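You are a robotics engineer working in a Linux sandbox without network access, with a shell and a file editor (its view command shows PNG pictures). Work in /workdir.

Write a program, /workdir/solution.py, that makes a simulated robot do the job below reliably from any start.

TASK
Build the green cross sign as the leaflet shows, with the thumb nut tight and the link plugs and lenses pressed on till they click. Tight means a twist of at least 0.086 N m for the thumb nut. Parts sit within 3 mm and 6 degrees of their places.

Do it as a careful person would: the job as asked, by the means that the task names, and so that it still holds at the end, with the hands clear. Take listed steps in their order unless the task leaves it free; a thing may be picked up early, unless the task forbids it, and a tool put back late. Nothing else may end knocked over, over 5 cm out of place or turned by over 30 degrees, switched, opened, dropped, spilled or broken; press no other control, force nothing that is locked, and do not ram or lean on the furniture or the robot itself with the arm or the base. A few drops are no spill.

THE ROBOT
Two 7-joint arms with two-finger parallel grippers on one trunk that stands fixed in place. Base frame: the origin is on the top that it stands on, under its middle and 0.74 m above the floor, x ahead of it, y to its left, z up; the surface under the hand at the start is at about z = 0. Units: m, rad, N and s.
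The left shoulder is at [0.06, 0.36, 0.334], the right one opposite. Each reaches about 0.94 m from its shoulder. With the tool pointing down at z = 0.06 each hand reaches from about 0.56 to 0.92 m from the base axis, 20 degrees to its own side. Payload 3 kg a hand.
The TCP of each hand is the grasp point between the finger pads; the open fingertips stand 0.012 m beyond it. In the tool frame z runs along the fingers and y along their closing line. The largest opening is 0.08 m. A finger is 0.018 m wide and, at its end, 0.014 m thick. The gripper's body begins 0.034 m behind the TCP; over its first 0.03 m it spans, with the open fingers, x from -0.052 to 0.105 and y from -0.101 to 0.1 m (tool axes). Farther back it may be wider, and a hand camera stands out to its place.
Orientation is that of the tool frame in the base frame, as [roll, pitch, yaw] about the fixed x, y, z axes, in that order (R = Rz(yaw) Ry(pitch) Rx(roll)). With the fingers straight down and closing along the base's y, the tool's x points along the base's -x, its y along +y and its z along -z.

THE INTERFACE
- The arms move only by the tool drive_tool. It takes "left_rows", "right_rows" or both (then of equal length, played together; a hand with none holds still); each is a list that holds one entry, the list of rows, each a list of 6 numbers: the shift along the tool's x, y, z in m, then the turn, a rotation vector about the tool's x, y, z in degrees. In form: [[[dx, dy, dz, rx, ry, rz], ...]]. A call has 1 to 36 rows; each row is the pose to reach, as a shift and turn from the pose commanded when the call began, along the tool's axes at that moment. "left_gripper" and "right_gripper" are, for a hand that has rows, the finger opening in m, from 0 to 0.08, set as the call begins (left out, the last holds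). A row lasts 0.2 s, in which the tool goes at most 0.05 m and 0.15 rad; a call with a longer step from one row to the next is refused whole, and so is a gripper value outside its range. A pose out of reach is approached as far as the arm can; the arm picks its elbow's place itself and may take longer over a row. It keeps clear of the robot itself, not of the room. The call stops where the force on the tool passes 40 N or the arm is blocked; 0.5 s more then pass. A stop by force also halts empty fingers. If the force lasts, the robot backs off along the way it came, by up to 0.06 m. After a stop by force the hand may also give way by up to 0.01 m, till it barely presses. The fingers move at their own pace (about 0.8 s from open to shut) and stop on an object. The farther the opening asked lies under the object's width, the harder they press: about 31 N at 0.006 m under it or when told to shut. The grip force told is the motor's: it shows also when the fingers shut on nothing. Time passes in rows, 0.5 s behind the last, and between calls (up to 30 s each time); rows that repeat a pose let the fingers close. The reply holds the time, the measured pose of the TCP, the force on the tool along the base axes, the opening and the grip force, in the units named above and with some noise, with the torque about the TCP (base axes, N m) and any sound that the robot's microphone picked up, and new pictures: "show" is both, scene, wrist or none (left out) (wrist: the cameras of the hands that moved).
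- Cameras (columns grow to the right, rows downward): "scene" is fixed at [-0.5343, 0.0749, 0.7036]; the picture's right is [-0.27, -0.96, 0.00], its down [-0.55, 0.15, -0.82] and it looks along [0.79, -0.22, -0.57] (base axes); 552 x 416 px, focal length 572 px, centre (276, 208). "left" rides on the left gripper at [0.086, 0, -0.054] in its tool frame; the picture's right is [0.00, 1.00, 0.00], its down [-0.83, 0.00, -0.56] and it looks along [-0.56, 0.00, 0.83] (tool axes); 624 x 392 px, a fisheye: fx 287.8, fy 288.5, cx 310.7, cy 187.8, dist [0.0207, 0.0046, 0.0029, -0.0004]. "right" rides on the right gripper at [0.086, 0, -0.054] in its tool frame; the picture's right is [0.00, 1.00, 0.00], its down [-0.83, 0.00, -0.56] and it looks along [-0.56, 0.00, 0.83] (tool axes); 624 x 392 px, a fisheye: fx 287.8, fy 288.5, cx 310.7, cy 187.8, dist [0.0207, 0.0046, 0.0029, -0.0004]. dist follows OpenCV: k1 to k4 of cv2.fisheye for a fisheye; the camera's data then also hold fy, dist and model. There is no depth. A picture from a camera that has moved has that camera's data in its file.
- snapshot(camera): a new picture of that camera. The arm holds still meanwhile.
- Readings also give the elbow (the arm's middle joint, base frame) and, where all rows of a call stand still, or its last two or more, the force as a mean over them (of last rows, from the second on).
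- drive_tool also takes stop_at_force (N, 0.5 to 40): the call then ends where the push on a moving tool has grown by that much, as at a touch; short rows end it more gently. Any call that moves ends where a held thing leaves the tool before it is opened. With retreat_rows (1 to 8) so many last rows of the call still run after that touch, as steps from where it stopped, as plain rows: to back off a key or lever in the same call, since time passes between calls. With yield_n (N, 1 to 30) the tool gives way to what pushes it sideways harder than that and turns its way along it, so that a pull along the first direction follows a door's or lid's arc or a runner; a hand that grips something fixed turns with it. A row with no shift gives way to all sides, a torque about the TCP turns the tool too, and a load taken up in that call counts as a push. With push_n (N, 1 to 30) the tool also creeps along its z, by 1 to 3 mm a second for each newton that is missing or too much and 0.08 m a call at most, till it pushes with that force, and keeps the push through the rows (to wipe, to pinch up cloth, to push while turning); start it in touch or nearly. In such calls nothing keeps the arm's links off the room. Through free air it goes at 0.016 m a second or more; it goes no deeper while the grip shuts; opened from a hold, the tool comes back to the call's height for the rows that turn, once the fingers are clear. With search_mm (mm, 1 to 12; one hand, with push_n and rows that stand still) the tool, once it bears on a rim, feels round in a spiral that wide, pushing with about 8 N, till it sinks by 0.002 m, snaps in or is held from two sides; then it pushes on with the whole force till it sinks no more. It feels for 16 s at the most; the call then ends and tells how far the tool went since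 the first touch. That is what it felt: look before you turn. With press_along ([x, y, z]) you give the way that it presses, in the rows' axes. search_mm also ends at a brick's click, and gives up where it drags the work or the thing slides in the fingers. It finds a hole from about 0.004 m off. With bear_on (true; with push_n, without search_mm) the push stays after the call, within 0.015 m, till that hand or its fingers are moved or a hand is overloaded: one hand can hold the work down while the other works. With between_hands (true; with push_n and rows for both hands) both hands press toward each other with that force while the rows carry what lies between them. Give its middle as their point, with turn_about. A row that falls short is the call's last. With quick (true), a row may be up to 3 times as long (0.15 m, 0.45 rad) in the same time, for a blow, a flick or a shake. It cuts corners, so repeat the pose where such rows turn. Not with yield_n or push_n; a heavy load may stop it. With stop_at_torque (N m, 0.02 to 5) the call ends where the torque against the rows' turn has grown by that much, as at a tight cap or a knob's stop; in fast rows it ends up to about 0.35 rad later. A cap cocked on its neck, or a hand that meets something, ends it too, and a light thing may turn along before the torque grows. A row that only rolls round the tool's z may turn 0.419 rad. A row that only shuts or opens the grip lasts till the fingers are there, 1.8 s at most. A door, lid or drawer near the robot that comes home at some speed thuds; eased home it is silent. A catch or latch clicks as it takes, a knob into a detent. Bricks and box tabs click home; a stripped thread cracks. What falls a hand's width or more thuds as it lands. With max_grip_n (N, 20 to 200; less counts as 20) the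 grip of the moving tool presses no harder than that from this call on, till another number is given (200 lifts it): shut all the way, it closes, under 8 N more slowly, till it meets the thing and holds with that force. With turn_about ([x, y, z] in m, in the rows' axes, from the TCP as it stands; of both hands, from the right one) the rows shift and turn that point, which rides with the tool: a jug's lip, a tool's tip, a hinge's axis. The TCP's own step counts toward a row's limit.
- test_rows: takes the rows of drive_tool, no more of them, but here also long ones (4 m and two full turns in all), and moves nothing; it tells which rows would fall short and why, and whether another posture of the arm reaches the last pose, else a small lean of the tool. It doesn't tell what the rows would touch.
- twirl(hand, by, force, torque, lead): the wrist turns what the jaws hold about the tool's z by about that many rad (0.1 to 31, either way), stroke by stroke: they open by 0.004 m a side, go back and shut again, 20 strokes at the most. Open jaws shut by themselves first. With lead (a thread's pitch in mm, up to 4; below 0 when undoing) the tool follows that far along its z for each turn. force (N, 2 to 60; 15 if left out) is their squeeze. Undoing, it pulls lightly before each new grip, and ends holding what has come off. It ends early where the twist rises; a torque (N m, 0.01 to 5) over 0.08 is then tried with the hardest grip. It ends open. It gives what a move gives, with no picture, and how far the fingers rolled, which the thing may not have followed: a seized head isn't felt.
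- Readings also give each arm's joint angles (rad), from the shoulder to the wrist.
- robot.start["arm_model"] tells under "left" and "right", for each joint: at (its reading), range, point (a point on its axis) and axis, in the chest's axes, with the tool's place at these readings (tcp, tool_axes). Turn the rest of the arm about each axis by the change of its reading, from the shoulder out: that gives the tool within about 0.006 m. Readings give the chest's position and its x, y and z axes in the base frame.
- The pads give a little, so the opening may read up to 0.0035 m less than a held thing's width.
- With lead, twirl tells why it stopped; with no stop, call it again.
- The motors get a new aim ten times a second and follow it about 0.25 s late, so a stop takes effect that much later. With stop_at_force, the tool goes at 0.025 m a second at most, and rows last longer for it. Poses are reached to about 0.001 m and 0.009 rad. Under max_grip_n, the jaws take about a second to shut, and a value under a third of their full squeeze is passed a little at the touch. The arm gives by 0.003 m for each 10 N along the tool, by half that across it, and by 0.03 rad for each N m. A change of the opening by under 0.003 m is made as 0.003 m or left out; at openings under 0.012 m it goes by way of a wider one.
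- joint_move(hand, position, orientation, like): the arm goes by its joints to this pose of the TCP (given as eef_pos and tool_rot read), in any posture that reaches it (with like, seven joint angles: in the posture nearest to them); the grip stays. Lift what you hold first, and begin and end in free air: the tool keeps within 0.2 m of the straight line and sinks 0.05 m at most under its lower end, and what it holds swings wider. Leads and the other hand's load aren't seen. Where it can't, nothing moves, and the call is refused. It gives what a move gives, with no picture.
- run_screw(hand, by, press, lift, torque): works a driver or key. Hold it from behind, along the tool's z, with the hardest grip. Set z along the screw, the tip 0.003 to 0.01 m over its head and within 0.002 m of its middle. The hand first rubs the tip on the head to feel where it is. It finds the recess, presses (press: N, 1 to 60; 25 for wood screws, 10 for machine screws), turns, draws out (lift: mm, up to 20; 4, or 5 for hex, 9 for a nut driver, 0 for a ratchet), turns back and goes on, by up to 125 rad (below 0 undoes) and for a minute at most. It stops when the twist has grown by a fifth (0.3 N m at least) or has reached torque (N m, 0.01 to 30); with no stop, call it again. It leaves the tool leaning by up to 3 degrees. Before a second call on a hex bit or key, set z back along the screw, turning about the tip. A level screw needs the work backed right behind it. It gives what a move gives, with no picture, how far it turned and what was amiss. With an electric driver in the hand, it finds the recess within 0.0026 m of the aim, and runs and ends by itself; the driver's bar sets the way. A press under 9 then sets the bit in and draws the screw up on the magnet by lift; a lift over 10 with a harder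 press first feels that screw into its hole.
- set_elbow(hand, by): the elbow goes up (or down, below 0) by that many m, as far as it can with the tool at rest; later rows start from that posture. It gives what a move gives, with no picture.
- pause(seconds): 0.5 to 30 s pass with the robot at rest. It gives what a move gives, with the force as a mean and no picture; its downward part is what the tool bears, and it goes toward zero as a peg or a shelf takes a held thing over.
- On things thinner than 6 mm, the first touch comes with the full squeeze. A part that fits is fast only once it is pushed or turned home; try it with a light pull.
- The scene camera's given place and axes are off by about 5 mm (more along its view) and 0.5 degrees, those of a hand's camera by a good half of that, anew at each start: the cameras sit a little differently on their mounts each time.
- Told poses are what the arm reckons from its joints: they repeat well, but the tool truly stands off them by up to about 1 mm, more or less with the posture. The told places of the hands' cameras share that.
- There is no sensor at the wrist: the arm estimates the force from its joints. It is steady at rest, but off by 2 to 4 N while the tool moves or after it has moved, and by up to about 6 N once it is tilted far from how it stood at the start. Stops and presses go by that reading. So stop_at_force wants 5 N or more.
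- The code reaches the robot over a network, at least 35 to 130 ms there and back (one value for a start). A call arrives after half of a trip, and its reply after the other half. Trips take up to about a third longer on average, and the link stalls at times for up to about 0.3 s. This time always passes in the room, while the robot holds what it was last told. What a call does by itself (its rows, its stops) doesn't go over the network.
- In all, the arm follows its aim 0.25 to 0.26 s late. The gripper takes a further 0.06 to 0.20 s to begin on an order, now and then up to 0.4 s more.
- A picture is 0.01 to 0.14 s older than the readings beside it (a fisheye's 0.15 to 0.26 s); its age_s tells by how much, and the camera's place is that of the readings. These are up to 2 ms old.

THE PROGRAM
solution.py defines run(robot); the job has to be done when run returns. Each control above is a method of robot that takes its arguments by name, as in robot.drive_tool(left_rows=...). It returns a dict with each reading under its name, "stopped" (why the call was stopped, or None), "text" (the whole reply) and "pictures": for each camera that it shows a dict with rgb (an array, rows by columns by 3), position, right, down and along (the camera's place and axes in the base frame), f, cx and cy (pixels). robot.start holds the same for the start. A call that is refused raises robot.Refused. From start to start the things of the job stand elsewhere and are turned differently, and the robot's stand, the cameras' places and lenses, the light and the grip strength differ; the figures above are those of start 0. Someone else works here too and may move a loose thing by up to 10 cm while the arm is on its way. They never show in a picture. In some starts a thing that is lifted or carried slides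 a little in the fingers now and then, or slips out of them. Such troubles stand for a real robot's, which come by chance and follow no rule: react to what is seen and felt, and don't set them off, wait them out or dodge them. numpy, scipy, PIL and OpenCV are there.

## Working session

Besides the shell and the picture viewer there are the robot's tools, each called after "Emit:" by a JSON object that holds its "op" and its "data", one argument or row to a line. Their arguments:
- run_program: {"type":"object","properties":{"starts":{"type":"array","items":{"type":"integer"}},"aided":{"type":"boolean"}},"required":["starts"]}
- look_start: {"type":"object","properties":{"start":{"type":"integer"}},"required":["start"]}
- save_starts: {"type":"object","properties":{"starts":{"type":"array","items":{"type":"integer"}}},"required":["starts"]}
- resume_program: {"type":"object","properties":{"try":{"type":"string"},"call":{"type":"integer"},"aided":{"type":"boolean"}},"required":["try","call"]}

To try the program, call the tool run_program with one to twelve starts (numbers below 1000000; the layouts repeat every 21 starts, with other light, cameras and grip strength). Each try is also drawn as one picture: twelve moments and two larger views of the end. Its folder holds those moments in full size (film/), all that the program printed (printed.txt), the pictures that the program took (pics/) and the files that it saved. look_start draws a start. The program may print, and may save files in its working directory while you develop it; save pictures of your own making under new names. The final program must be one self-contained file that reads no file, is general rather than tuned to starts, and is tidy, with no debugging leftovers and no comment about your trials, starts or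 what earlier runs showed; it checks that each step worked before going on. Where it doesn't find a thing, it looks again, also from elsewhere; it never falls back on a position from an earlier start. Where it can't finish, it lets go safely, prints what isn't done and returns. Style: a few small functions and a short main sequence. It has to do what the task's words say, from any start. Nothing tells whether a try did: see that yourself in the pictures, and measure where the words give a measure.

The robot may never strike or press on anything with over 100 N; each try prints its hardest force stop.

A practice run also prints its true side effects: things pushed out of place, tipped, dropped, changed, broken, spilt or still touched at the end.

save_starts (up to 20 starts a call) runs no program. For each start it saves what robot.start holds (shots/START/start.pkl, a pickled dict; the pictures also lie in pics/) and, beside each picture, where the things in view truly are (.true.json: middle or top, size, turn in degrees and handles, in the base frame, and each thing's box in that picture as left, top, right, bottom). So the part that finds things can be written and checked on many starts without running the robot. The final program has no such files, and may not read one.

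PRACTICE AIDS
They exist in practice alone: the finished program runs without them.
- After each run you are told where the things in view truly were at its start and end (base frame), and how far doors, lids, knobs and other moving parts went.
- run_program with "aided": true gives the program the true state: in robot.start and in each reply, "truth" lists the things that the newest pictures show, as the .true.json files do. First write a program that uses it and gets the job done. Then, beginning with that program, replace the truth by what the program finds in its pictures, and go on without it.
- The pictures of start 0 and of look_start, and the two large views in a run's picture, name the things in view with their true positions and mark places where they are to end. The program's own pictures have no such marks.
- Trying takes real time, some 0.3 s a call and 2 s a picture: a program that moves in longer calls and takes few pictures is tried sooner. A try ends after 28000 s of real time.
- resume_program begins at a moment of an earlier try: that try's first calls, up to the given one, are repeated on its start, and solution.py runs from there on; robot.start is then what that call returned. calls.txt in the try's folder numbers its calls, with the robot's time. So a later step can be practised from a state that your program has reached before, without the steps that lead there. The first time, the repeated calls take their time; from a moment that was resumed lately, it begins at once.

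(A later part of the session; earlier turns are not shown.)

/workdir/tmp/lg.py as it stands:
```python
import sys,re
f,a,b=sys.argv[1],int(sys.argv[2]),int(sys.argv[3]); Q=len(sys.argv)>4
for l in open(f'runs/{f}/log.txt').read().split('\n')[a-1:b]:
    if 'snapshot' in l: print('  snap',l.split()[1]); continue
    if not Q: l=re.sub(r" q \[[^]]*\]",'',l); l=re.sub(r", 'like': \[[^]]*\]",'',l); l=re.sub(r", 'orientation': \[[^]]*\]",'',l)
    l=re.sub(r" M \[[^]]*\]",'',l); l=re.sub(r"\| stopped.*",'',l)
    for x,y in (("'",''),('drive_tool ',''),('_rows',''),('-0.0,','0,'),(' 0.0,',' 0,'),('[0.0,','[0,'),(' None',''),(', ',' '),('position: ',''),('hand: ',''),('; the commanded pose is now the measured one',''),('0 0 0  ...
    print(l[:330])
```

```bash
cd /workdir && python3 tmp/lg.py 025_start8 852 904 q | cut -c1-290
```

```text
# 726 1240.2 {right: [0 0 -0.057 0 0 0 4]} -> [0.3792 -0.4764 0.0929] F [0.8 0.3 -1.5] w 0.0535 41.0 q [1.351 0.347 -1.466 2.838 0.948 0.431 1.408]  
# 727 1241.2 {right: [0 0 -0.03 0 0 0 2]} -> [0.3789 -0.4765 0.1233] F [0.1 0.5 -1.1] w 0.0535 41.4 q [1.618 0.461 -1.751 2.85 0.925 0.581 1.429]  
# 728 1242.0 {right: [still 1]} -> [0.3791 -0.4765 0.1232] F [-0.1 0.6 -1.4] w 0.0535 41.2 q [1.618 0.461 -1.749 2.85 0.925 0.581 1.429]  
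  snap 729
>> grip long lens [-0.3 0 0.3 0 -0.1 -0.0] [0.79 0.0]
# 730 1246.5 joint_move {right [0.388 -0.446 0.112] orientation: [-2.645 -0.113 1.359] like: [1.125 0.544 -1.344 2.529 0.628 1.157 0.97]} -> [0.3883 -0.4455 0.112] F [-0.9 2.2 0.1] w 0.0535 41.2 q [1.114 0.525 -1.333 2.529 0.607 1.148 0.984]  cpu2.8
# 731 1248.1 joint_move {right [0.362 -0.447 0.14] orientation: [-2.152 -0.628 1.594] like: [0.632 0.627 -0.94 2.209 0.331 1.733 0.51]} -> [0.3628 -0.4468 0.1398] F [-2.9 1.1 -2.6] w 0.0535 40.7 q [0.644 0.641 -0.953 2.204 0.34 1.74 0.499]  
# 732 1250.1 joint_move {right [0.309 -0.362 0.117] orientation: [-2.09 -1.096 2.024] like: [0.105 0.472 -0.11 2.307 0.035 1.709 0.381]} -> [0.3122 -0.3746 0.1134] F [-3.6 1.2 -1.1] w 0.0063 0.0 q [0.197 0.469 -0.253 2.316 0.084 1.676 0.398] stopped (right hand): the held thing left the to
# 733 1251.1 {right: [still 1] right_gripper: 0.016} -> [0.312 -0.3748 0.1131] F [-4.3 0.9 -0.4] w 0.0158 0.0 q [0.199 0.471 -0.255 2.316 0.084 1.676 0.398]  
>> SETBACK a long lens slipped out of the fingers
# 734 1253.0 joint_move {right [0.427 -0.504 0.29] orientation: [-3.058 -0.658 2.524] like: [-0.293 0.01 -0.109 2.143 0.05 1.65 0.174]} -> [0.427 -0.5045 0.2904] F [-2.1 0.5 -0.7] w 0.0158 0.1 q [-0.215 0.01 -0.187 2.142 0.049 1.651 0.173]  cpu0.2
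# 735 1255.4 joint_move {right [0.36 -0.63 0.55] orientation: [3.142 0 2.442] like: [-0.784 -0.452 0.037 1.97 0.016 1.623 -0.05]} -> [0.3599 -0.63 0.5494] F [0.5 -0.5 0.5] w 0.0158 0.0 q [-0.805 -0.45 0.052 1.969 0.024 1.625 -0.054]  
# 736 1257.6 joint_move {left [0.564 0.213 0.537] orientation: [3.097 -0.029 2.345] like: [0.206 -0.085 0.093 1.642 -0.045 1.589 -0.5]} -> [0.5642 0.2136 0.5368] F [-0.7 -0.8 -0.3] w 0.0597 0.0 q [0.117 -0.086 0.176 1.641 -0.04 1.592 -0.501]  cpu0.1
# 737 1259.0 joint_move {left [0.597 -0.001 0.449] orientation: [3.11 -0.058 1.541] like: [0.491 0.294 0.148 1.382 -0.109 1.476 -0.957]} -> [0.5971 -0.0011 0.4487] F [-0.6 1.2 0.5] w 0.0597 0.1 q [0.466 0.293 0.182 1.384 -0.124 1.477 -0.955]  
# 738 1260.4 joint_move {left [0.522 -0.218 0.323] orientation: [3.14 -0.043 0.753] like: [0.777 0.672 0.204 1.123 -0.173 1.363 -1.415]} -> [0.5219 -0.2174 0.3226] F [0.7 1.0 2.9] w 0.0597 0.0 q [0.766 0.668 0.22 1.131 -0.183 1.358 -1.405]  
# 739 1261.8 joint_move {left [0.354 -0.375 0.17] orientation: [3.142 0 0.0] like: [1.063 1.051 0.259 0.863 -0.236 1.251 -1.872]} -> [0.3539 -0.3746 0.1696] F [-0.8 1.7 0.5] w 0.0597 0.0 q [1.051 1.056 0.283 0.86 -0.255 1.257 -1.868]  
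# 740 1263.3 {left: [still 1]} -> [0.3544 -0.3748 0.17] F [-0.5 1.6 -0.1] w 0.0597 0.1 q [1.051 1.056 0.283 0.859 -0.255 1.257 -1.866]  
  snap 741
# 742 1265.8 joint_move {left [0.522 -0.218 0.323] orientation: [-3.14 -0.044 0.75] like: [0.766 0.676 0.223 1.119 -0.186 1.369 -1.411]} -> [0.5205 -0.2188 0.3223] F [-0.4 -0.4 -0.8] w 0.0597 0.1 q [0.763 0.677 0.23 1.119 -0.187 1.37 -1.41]  cpu0.2
# 743 1267.3 joint_move {left [0.596 -0.002 0.449] orientation: [3.111 -0.063 1.537] like: [0.481 0.296 0.164 1.379 -0.117 1.481 -0.956]} -> [0.5953 -0.0021 0.4477] F [-1.6 0.1 0.5] w 0.0597 0.1 q [0.489 0.297 0.155 1.379 -0.113 1.484 -0.958]  
# 744 1268.9 joint_move {left [0.564 0.213 0.537] orientation: [3.095 -0.034 2.342] like: [0.196 -0.084 0.104 1.639 -0.049 1.594 -0.501]} -> [0.5633 0.2122 0.5371] F [0.1 -0.7 -0.2] w 0.0597 0.1 q [0.312 -0.087 -0.003 1.642 -0.058 1.592 -0.49]  
# 745 1270.4 joint_move {left [0.45 0.37 0.58] orientation: [-3.142 0 -3.142] like: [-0.089 -0.464 0.044 1.899 0.02 1.706 -0.047]} -> [0.4489 0.3693 0.5798] F [0.6 -0.2 -0.3] w 0.0597 0.0 q [-0.077 -0.469 0.037 1.906 0.017 1.7 -0.038]  
# 746 1273.7 joint_move {right [0.363 -0.469 0.459] orientation: [3.119 0.068 -2.559] like: [-1.016 -0.864 0.419 2.415 0.386 1.553 -1.327]} -> [0.3634 -0.4688 0.4591] F [0.2 1.0 -0.9] w 0.0158 0.0 q [-0.939 -0.841 0.374 2.417 0.344 1.534 -1.278]  cpu0.1
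# 747 1276.4 joint_move {right [0.312 -0.45 0.3] orientation: [-3.142 0 -1.571] like: [-1.227 -1.279 0.785 2.861 0.748 1.482 -2.599]} -> [0.3116 -0.45 0.3] F [-0.1 0.6 0.3] w 0.0158 0.1 q [-1.323 -1.367 0.838 2.847 0.815 1.571 -2.677]  
# 748 1277.2 {right: [still 1]} -> [0.3117 -0.4499 0.3002] F [-0.1 0.7 0.2] w 0.0158 0.1 q [-1.321 -1.367 0.838 2.847 0.815 1.571 -2.674]  
  snap 749
# 750 1280.0 joint_move {right [0.358 -0.46 0.467] orientation: [3.122 0.072 -2.544] like: [-1.053 -0.909 0.438 2.408 0.416 1.597 -1.362]} -> [0.3581 -0.46 0.4667] F [-0.2 0.5 -0.2] w 0.0158 0.0 q [-0.974 -0.883 0.393 2.414 0.375 1.573 -1.312]  cpu0.2
# 751 1282.5 joint_move {right [0.36 -0.63 0.55] orientation: [3.142 0 2.442] like: [-0.784 -0.452 0.037 1.97 0.016 1.623 -0.05]} -> [0.3601 -0.6306 0.5504] F [0.5 2.0 -0.4] w 0.0158 0.0 q [-0.81 -0.45 0.058 1.967 0.021 1.623 -0.054]  
# 752 1284.6 joint_move {left [0.525 0.225 0.539] orientation: [3.116 -0.002 2.755] like: [0.211 -0.219 0.071 1.781 -0.011 1.578 -0.107]} -> [0.5242 0.2268 0.5395] F [-0.1 -0.7 -0.5] w 0.0597 0.1 q [0.199 -0.223 0.079 1.784 -0.009 1.576 -0.112]  cpu0.1
# 753 1286.6 joint_move {left [0.535 0.043 0.478] orientation: [3.108 -0.008 2.358] like: [0.498 0.032 0.105 1.656 -0.038 1.456 -0.176]} -> [0.5351 0.0431 0.4775] F [-2.4 0.9 1.1] w 0.0597 0.1 q [0.354 0.031 0.251 1.656 -0.044 1.456 -0.175]  
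# 754 1288.1 joint_move {left [0.463 -0.146 0.397] orientation: [3.117 -0.008 1.961] like: [0.786 0.282 0.14 1.531 -0.066 1.334 -0.245]} -> [0.4634 -0.1453 0.3973] F [-2.4 -0.2 0.6] w 0.0597 0.0 q [0.798 0.281 0.126 1.529 -0.065 1.337 -0.25]  
# 755 1289.4 joint_move {left [0.312 -0.3 0.3] orientation: [3.142 0 1.571] like: [1.073 0.532 0.174 1.406 -0.094 1.212 -0.314]} -> [0.3117 -0.2994 0.3001] F [-1.0 0.3 0.5] w 0.0597 0.1 q [1.073 0.531 0.175 1.408 -0.099 1.211 -0.312]  
# 756 1290.9 {left: [still 1]} -> [0.3115 -0.2997 0.3001] F [-0.9 0.4 -0.3] w 0.0597 0.0 q [1.072 0.529 0.176 1.41 -0.098 1.208 -0.311]  
  snap 757
# 758 1293.2 joint_move {left [0.464 -0.145 0.397] orientation: [3.116 -0.008 1.961] like: [0.782 0.281 0.143 1.532 -0.068 1.332 -0.245]} -> [0.4644 -0.1458 0.3968] F [-0.3 -0.3 0.6] w 0.0597 0.0 q [0.763 0.284 0.166 1.527 -0.075 1.335 -0.237]  cpu0.2
# 759 1295.2 joint_move {left [0.536 0.043 0.478] orientation: [3.107 -0.009 2.357] like: [0.492 0.033 0.11 1.655 -0.039 1.457 -0.179]} -> [0.5354 0.0437 0.4776] F [-0.1 -1.4 0.5] w 0.0597 0.0 q [0.571 0.031 0.03 1.655 -0.038 1.457 -0.178]  
# 760 1297.2 joint_move {left [0.525 0.226 0.539] orientation: [3.116 -0.004 2.752] like: [0.201 -0.216 0.077 1.777 -0.009 1.581 -0.113]} -> [0.5254 0.2255 0.5385] F [-0.9 0.4 2.1] w 0.0597 0.1 q [0.208 -0.215 0.073 1.778 -0.009 1.581 -0.113]  
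# 761 1298.5 joint_move {left [0.45 0.37 0.58] orientation: [-3.142 0 -3.142] like: [-0.089 -0.464 0.044 1.899 0.02 1.706 -0.047]} -> [0.4499 0.3694 0.5797] F [-1.6 -0.7 0.0] w 0.0597 0.0 q [-0.079 -0.464 0.038 1.901 0.017 1.703 -0.045]  
# 762 1300.4 joint_move {right [0.377 -0.66 0.343] orientation: [3.113 -0.383 -3.006] like: [-1.293 -0.206 0.608 2.206 -0.15 1.388 -0.794]} -> [0.3769 -0.6604 0.3429] F [0 2.1 -0.4] w 0.0158 0.0 q [-1.237 -0.197 0.555 2.203 -0.161 1.395 -0.784]  cpu0.1
# 763 1302.2 joint_move {right [0.348 -0.618 0.182] orientation: [2.66 -0.184 -1.973] like: [-1.776 0.037 1.157 2.444 -0.32 1.153 -1.533]} -> [0.3478 -0.618 0.1814] F [-0.5 -0.4 -0.7] w 0.0158 0.1 q [-1.541 0.024 0.923 2.445 -0.311 1.148 -1.541]  
# 764 1304.2 joint_move {right [0.347 -0.53 0.13] orientation: [2.883 0.246 -1.016] like: [-2.259 0.281 1.707 2.683 -0.491 0.918 -2.273]} -> [0.347 -0.53 0.1299] F [-1.0 0.7 0.1] w 0.0158 0.1 q [-2.227 0.337 1.667 2.674 -0.548 0.949 -2.227]  
# 765 1306.0 joint_move {right [0.365 -0.464 0.17] orientation: [3.142 0 -0.0] like: [-2.742 0.524 2.256 2.922 -0.661 0.683 -3.013]} -> [0.365 -0.4639 0.1701] F [0.9 1.3 -0.1] w 0.0158 0.1 q [-2.656 0.578 2.155 2.909 -0.75 0.73 -2.953]  
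# 766 1306.8 {right: [still 1]} -> [0.365 -0.464 0.17] F [0.9 1.4 0.0] w 0.0158 0.0 q [-2.655 0.578 2.154 2.909 -0.749 0.731 -2.95]  
  snap 767
# 768 1308.6 joint_move {right [0.279 -0.469 0.088] orientation: [3.073 0.457 -0.384] like: [-2.265 0.235 1.736 2.879 -0.468 0.826 -2.834]} -> [0.2996 -0.4633 0.0989] F [0 0.8 -0.2] w 0.0158 0.6 q [-2.323 0.361 1.784 2.88 -0.592 0.831 -2.812] stopped (right hand): the force on the tool pas
# 769 1309.9 joint_move {right [0.259 -0.534 0.116] orientation: [2.653 0.386 -1.106] like: [-1.797 -0.135 1.253 2.776 -0.14 0.976 -2.605]} -> [0.2967 -0.4679 0.0993] F [-1.7 0.8 4.7] w 0.0158 0.0 q [-2.286 0.339 1.751 2.854 -0.545 0.869 -2.787] stopped (right hand): the force on the tool 
# 770 1312.3 joint_move {right [0.377 -0.405 0.145] orientation: [2.895 0.536 -0.806] like: [-1.536 0.055 1.342 2.574 0.044 1.133 -2.613]} -> [0.3769 -0.4055 0.1457] F [-1.9 1.3 0.5] w 0.0158 0.1 q [-1.527 0.035 1.335 2.576 0.065 1.129 -2.628] stops so far: 2 the hardest at 96 N cpu0.3
# 771 1313.8 joint_move {right [0.338 -0.501 0.192] orientation: [2.787 0.233 -1.265] like: [-1.315 -0.369 0.912 2.682 0.211 1.123 -2.549]} -> [0.3382 -0.5008 0.1918] F [0 2.4 -0.8] w 0.0158 0.0 q [-1.276 -0.356 0.873 2.684 0.19 1.119 -2.532] stops so far: 2 the hardest at 96 N 
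# 772 1315.3 joint_move {right [0.322 -0.539 0.3] orientation: [3.142 0 -1.571] like: [-1.093 -0.793 0.482 2.791 0.377 1.113 -2.486]} -> [0.3225 -0.5395 0.3003] F [-0.3 1.8 -1.5] w 0.0158 0.1 q [-1.145 -0.817 0.531 2.789 0.419 1.127 -2.524] stops so far: 2 the hardest at 96 N 
# 773 1316.1 {right: [still 1]} -> [0.3225 -0.5396 0.3] F [-0.3 1.8 -1.5] w 0.0158 0.2 q [-1.147 -0.815 0.532 2.787 0.417 1.127 -2.522] stops so far: 2 the hardest at 96 N 
  snap 774
>> found long lens [0.3246 -0.4648 0.042] [1.0 0 -0.0] 0.4994 6.21 True
# 775 1323.9 {right: [still 1] right_gripper: 0.068} -> [0.3225 -0.5396 0.3] F [-0.3 1.7 -1.5] w 0.0677 0.1 q [-1.147 -0.815 0.532 2.789 0.417 1.127 -2.522] stops so far: 2 the hardest at 96 N cpu6.6
```

```bash
cd /workdir && python3 tmp/lg.py 025_start11 166 184 | cut -c1-250; python3 tmp/lg.py 025_start10 612 632 q | cut -c1-290; cat tmp/show.py
```

```text
# 145 389.4 {right: [0 0 -0.03 0 0 0 2]} -> [0.2699 0.0565 0.0705] F [-0.4 -1.4 -1.5] w 0.0253 36.0  
# 146 390.2 {right: [still 1]} -> [0.2699 0.0564 0.0705] F [-0.4 -1.4 -1.5] w 0.0253 36.3  
  snap 147
>> grip light module [-0.2 0 0.4 0 0 0.0] [0.86 0.0]
# 148 392.2 joint_move {right [0.408 -0.123 0.093]} -> [0.4082 -0.1236 0.0928] F [-1.7 0 -0.5] w 0.0253 36.1  cpu0.2
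# 149 393.1 {right: [still 1]} -> [0.4081 -0.1232 0.0925] F [-1.7 0 -0.5] w 0.0253 35.6  
  snap 150
>> grip light module [-0.2 0 0.2 0 -0.1 -0.0] [0.65 0.0]
# 151 395.4 {right: [0.0002 0 0.0298 -0.0006 0.1326 0.0165 6] stop_at_force: 7} -> [0.4083 -0.1231 0.0625] F [-0.3 0 0.7] w 0.0 27.9 stopped in row 6 (right hand): the held thing left the tool stopped in row 6 (right hand): the held thing left the to
# 152 396.6 {right: [still 1] right_gripper: 0.01} -> [0.4083 -0.1231 0.0625] F [-0.2 0 0.7] w 0.01 0.1  
# 153 397.7 {right: [still 1] right_gripper: 0.032} -> [0.4083 -0.1232 0.0624] F [-0.3 0.1 0.7] w 0.032 0.0  
# 154 398.5 {right: [0 0 -0.0004 0 0 0 1]} -> [0.4083 -0.1232 0.0624] F [-0.2 0.1 0.6] w 0.032 0.0  
# 155 399.8 {right: [-0.0004 -0.0002 -0.03 0.0054 0.096 -0.0386 3]} -> [0.4081 -0.123 0.093] F [-0.1 -0.5 -1.3] w 0.032 0.1  
>> SETBACK a light module slipped out of the fingers
# 156 406.0 joint_move {right [0.366 -0.123 0.17]} -> [0.3659 -0.1231 0.1694] F [-0.4 0.2 -1.5] w 0.032 0.1  cpu0.1
# 157 406.8 {right: [still 1]} -> [0.3659 -0.123 0.1694] F [-0.3 0.1 -1.4] w 0.032 0.1  
  snap 158
# 159 410.2 joint_move {right [0.408 -0.166 0.17]} -> [0.4083 -0.165 0.1698] F [-1.8 -0.9 0.5] w 0.032 0.0  cpu0.1
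# 160 411.0 {right: [still 1]} -> [0.4082 -0.1649 0.1699] F [-1.8 -1.0 0.6] w 0.032 0.1  
# 524 934.9 {left: [still 1] left_gripper: 0.051} -> [0.4503 0.3701 0.5797] F [0.8 0.4 -0.1] w 0.0512 0.1 q [-0.08 -0.464 0.04 1.901 0.016 1.703 -0.044]  
# 525 936.4 joint_move {left [0.479 0.39 0.539] orientation: [-3.039 0.082 2.786] like: [-0.139 -0.431 0.003 1.991 0.131 1.558 -0.497]} -> [0.4789 0.3903 0.5386] F [0 -0.2 0.3] w 0.0512 0.1 q [-0.122 -0.429 -0.01 1.991 0.127 1.557 -0.492]  cpu0.1
# 526 938.4 joint_move {left [0.524 0.309 0.272] orientation: [-2.992 0.255 1.95] like: [-0.347 -0.145 0.36 2.389 0.417 0.977 -1.453]} -> [0.5246 0.3082 0.2717] F [0.2 1.2 1.0] w 0.0512 0.0 q [-0.332 -0.143 0.346 2.389 0.419 0.976 -1.459]  
# 527 940.5 joint_move {left [0.398 0.282 0.071] orientation: [3.142 0.349 1.243] like: [-0.554 0.14 0.718 2.787 0.704 0.396 -2.409]} -> [0.3983 0.2825 0.0705] F [0.6 -0.5 2.2] w 0.0512 0.0 q [-0.503 0.138 0.668 2.784 0.719 0.401 -2.426]  
# 528 941.2 {left: [still 1]} -> [0.3987 0.2824 0.0708] F [0.5 -0.4 2.2] w 0.0512 0.1 q [-0.503 0.136 0.667 2.784 0.717 0.403 -2.423]  
  snap 529
>> seen link plug [-0.6 0 -0.7 0 0.4 0.0] 0.7657 20.4
# 530 943.2 {left: [0.0006 0.0006 0.0298 0.1442 0.0001 0.396 6] stop_at_force: 7} -> [0.3965 0.273 0.0431] F [0.5 -1.0 1.6] w 0.0512 0.0 q [-0.473 0.269 0.656 2.766 0.709 0.283 -2.423]  cpu0.2
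# 531 945.2 {left: [0.0092 0 0.0254 0 0 0 7] stop_at_force: 7} -> [0.3964 0.273 0.0152] F [0.3 0.7 1.7] w 0.0512 0.1 q [-0.452 0.394 0.62 2.738 0.679 0.187 -2.442]  
# 532 946.8 {left: [still 1] left_gripper: 0.0} -> [0.3964 0.273 0.0153] F [0.3 0.8 1.8] w 0.0362 30.9 q [-0.452 0.394 0.62 2.738 0.679 0.187 -2.442]  
# 533 947.6 {left: [still 1]} -> [0.3964 0.273 0.0153] F [0.3 0.7 1.8] w 0.0362 30.7 q [-0.452 0.394 0.62 2.738 0.679 0.187 -2.442]  
  snap 534
# 535 948.6 {left: [-0.0092 0 -0.0254 0 0 0 2]} -> [0.3958 0.2727 0.0424] F [1.1 0.7 1.6] w 0.0362 31.0 q [-0.482 0.272 0.665 2.77 0.7 0.278 -2.423]  
# 536 949.8 {left: [0 0 -0.03 0 0 0 3]} -> [0.3985 0.2822 0.0707] F [-0.3 -0.2 0.4] w 0.0362 31.2 q [-0.513 0.138 0.677 2.784 0.709 0.401 -2.419]  
# 537 950.5 {left: [still 1]} -> [0.3987 0.2823 0.0709] F [-0.1 -0.3 0.5] w 0.0362 31.3 q [-0.513 0.138 0.677 2.784 0.709 0.401 -2.421]  
  snap 538
>> grip link plug [-0.1 0 0.2 0 0.6 0.0] [0.81 0.0]
>> SETBACK the left arm finds no free way to [ 0.3  -0.05  0.18]
>> SETBACK the left arm finds no free way to [ 0.3  -0.05  0.18]
>> SETBACK the left arm finds no free way to [ 0.3  -0.05  0.18]
>> SETBACK the left arm finds no free way to [ 0.3  -0.05  0.18]
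from off import *
# show.py RUN:n[:zoom] ... -> picture with my model (after next picture) and truth
ims=[]; cache={}
for a in sys.argv[1:]:
    run,n,*z=a.split(':'); n=int(n); z=float(z[0]) if z else 1
    D=cache.setdefault(run,None) or final(pics(run)); cache[run]=D; c=cell_for(int(run.split('start')[1]))
    d=[d for d in D if d['n']<=n][-1]; v=restore(c,d); arm=v.arm
    if not arm.part: c.bench.notice(v)
    things=[(p.kind,p.pose) for p in c.bench.parts]+([(arm.part.kind,arm.pose@arm.grip)] if arm.part else [])
    im=cv2.getRectSubPix(draw(v,things,z),(420,330),(312*z,(196 if z==1 else 235)*z)); cv2.putText(im,f"{run[9:]}/{d['n']}",(2,14),0,.5,(0,255,255),1); ims.append(im)
    print(a,'tool',mm(arm.pose[:3,3]),'true',[(t['name'][-4:],mm(t['centre']),t['yaw'],t['tilt']) for t in d['truth'] or [] if norm((np.array(t['centre'])-arm.pose[:3,3])[:2])<.05],'mine',[(short(k),mm(p[:3,3]),yaw(p)) for k,p in things if norm((p-arm.pose)[:2,3])<.05])
cv2.imwrite('tmp/a.png',mont(ims,3))
```

```bash
cd /workdir && cat tmp/drops.py; OMP_NUM_THREADS=1 python3 tmp/show.py 025_start11:158 025_start11:161 025_start11:164 025_start8:741 025_start8:767 025_start8:774
```

```text
from inhand import *
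import re
def cases(run):
    D=final(pics(run)); L=open(f'runs/{run}/log.txt').read().split('\n'); n=0; out=[]
    for l in L:
        if l.startswith('# '): n=int(l.split()[1])
        if l.startswith('>> DROP'):
            k=KINDS[l[8:l.index(' [')]]; p=np.array(eval(l[l.index('['):]))
            G=list(itertools.takewhile(lambda d:'circle' in d['tag'],[d for d in D if d['n']>n]))
            before=[t for d in D if d['n']<=n for t in d['truth'] if t['name']==k.name]
            T=[t for d in G for t in d['truth'] if t['name']==k.name]
            t=max(T,key=lambda t:min(norm(np.array(t['centre'])-o['centre']) for o in before),default=None)
            if G: out.append((run,k,p,G,t))
    return out
if __name__=='__main__':
    ims=[]
    for run in runs(['017']):
        c=cell_for(int(run.split('start')[1]))
        for _,k,p,G,t in cases(run):
            if not t: print(run,short(k),'unseen'); continue
            V=[restore(c,d) for d in G]; C=np.array(t['centre']); v=min(V,key=lambda v:norm(v.project(C[None])[0]-v.centre))
            z=120/(1.9*max(k.size)/norm(C-v.eye)*288+10); im=cv2.getRectSubPix(draw(v,[],z),(120,120),tuple(map(float,(v.project(C[None])[0]+.5)*z)))
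            cv2.putText(im,f"{len(ims)} t{t['tilt']} d{norm((C-p)[:2])*100:.0f} h{p[2]*100:.0f} v{len(G)}",(1,10),0,.33,(0,255,255),1); ims.append((short(k),im))
    cv2.imwrite('tmp/a.png',mont([i for k,i in sorted(ims,key=lambda x:x[0])],10))
025_start11:158 tool [365.9, -123.0, 169.4] true [('lock', [358.0, -172.0, 28.0], 45.0, 0), ('dule', [407.0, -123.0, 28.0], 45.0, 0)] mine []
025_start11:161 tool [408.2, -164.9, 169.9] true [('dule', [407.0, -123.0, 28.0], 45.0, 0)] mine []
025_start11:164 tool [450.7, -123.2, 170.1] true [('dule', [407.0, -123.0, 28.0], 45.0, 0)] mine []
025_start8:741 tool [354.4, -374.8, 170.0] true [] mine []
025_start8:767 tool [365.0, -464.0, 170.0] true [('lens', [323.0, -464.0, 42.0], 62.0, 90)] mine []
025_start8:774 tool [322.5, -539.6, 300.0] true [] mine []
```

View /workdir/tmp/a.png

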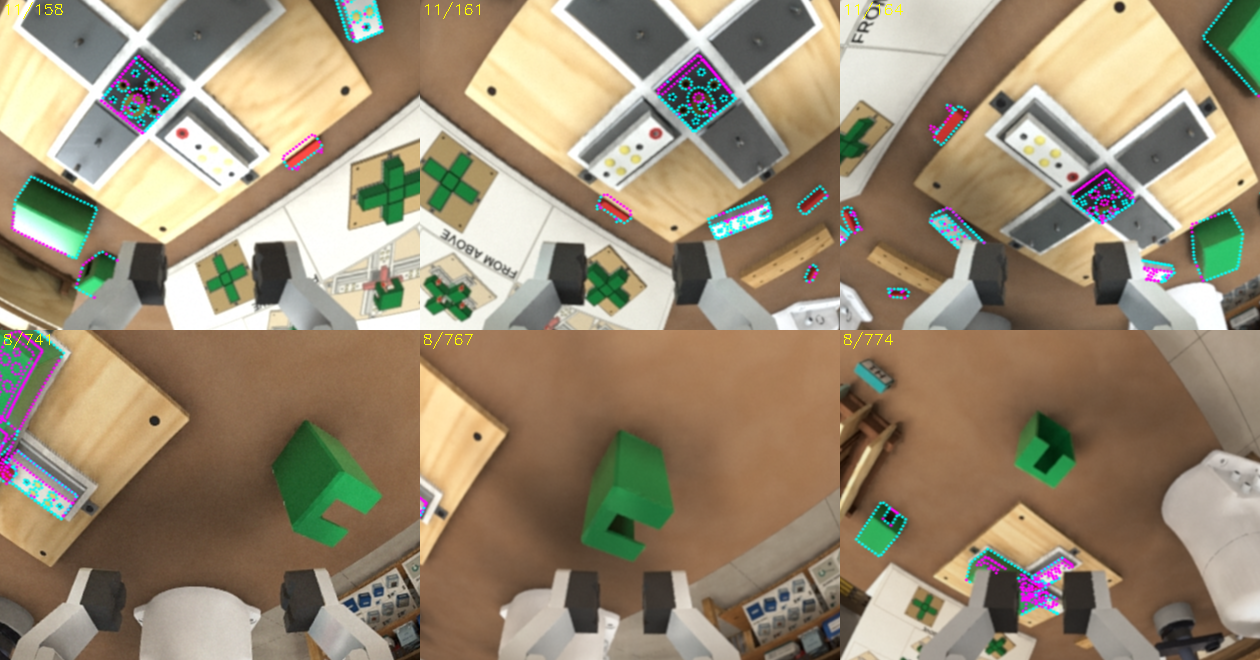

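```bash
cd /workdir && cat tmp/hunt.py tmp/droptest.py; grep -n "def runs" -A3 tmp/*.py; du -sh runs; df -h . | tail -1
```

```text
from drops import *
def work(run):
    c=cell_for(int(run.split('start')[1])); out=[]; old=[]
    for _,k,p,G,t in cases(run):
        if not t: continue
        V=[restore(c,d) for d in G]; restore(c,G[0]); b=c.bench; C=np.array(t['centre']); b.SC=[]; t0=time.time()
        T=[x for d in G for x in d['truth'] if x['name'] in KINDS and x is not t and norm(C-x['centre'])>.004]
        b.parts=[q for q in b.parts if all(norm(q.place-o.place)>.04 for o in old) and any(x['name']==q.kind.name and norm(q.place-x['centre'])<.02 for x in T)]+old
        tr=b.traces(V,k,p,.25); D=[norm(x-C) for x in tr]; i=int(np.argmin(D)) if D and min(D)<.035 else -1
        f=b.identify(V,k,tr[i] if i>=0 else C); old.append(f)
        P=f.pose@shift(z=-.0045*(k is PLUG)); tilt=np.degrees(np.arccos(np.clip(P[2,2],-1,1)))
        alt=[v for v,_,q in b.FINE if not f.lies_at(q)]
        v=min(V,key=lambda v:norm(v.project(C[None])[0]-v.centre)); z=150/(1.7*max(k.size)/norm(C-v.eye)*288+10)
        im=cv2.getRectSubPix(draw(v,[(k,f.pose)],z),(150,150),tuple(map(float,(v.project(C[None])[0]+.5)*z)))
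        ok=norm(P[:3,3]-C)<.004 and (abs(tilt-t['tilt'])<7 or k is NUT and abs(180-tilt-t['tilt'])<7); cv2.putText(im,f"{run[9:]}/{G[0]['n']}",(1,10),0,.4,(0,255,255),1)
        out.append((ok,f"{short(k)} {run[9:]}/{G[0]['n']} tr{i} {np.round(b.SC,2).tolist()} e{norm(P[:3,3]-C)*1e3:.0f} t{tilt:.0f}/{t['tilt']} m{f.match:.2f} v{b.FINE[0][0]:.0f}/{max(alt or [0]):.0f} {time.time()-t0:.0f}s"+' BAD'*(not ok),im))
    return out
if __name__=='__main__':
    from multiprocessing import Pool
    R=sum(Pool(2).map(work,runs(sys.argv[1:]),1),[])
    print(sum(r[0] for r in R),len(R),*[s for ok,s,_ in sorted(R,key=lambda r:r[1]) if not ok],sep="\n")
    cv2.imwrite('tmp/a.png',mont([i for ok,_,i in R if not ok],8))


def _run(robot):
    cell = Cell(robot); survey(cell); b = cell.bench; dice = np.random.default_rng(int(1e4 * abs(cell.left.pose[0, 3] + b.parts[0].place[0])))
    done = []
    for kind in (DRIVER, NUT, MODULE, SQUARE_LENS, LONG_LENS, PLUG, MODULE, LONG_LENS, MODULE, LONG_LENS, PLUG):
        try:
            for part in b.loose(kind):
                if way := Planner(cell, part).first_step(): break
            else: continue
            pick_up(cell, way, part); arm = way.arm
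            for _ in range(60):
                p = dice.uniform((0.18, -0.42, 0.1), (0.52, 0.12, 0.2))
                pose = shift(*p) @ turn("xyz", dice.normal(0, [0.35, 0.35, 3])) @ DOWN
                if all(norm(p[:2] - q[:2]) > 0.09 for q in done) and p[0] + p[1] < 0.4 and p[0] - p[1] < 0.82 and p[0] + p[1] > 0.02 and cell.posture_for(arm, [pose], hand_margin=0.03)[0] is not None: break
            cell.travel(arm, pose); arm.part = None; arm.set_fingers(0.08); done.append(p)
            arm.move(shift(z=0.05) @ arm.aim)
            note("DROP", kind.name, p)
            for view in circle(cell, p):
                b.notice(view)
        except Setback as s:
            note("SETBACK", s)
            for arm in cell.arms:
                if arm.part: arm.part = None; arm.set_fingers(0.08)
tmp/inhand.py:2:def runs(args): return [r.split('/')[1] for a in args for r in sorted(glob.glob(f'runs/{a}' if '_' in a else f'runs/{a}_*'))]
tmp/inhand.py-3-if __name__=='__main__':
tmp/inhand.py-4-  for run in runs(sys.argv[1:]):
tmp/inhand.py-5-    c=cell_for(int(run.split('start')[1])); print('==',run); g0={}
3.6G	runs
/dev/vda        252G  5.1G   77G   7% /
```

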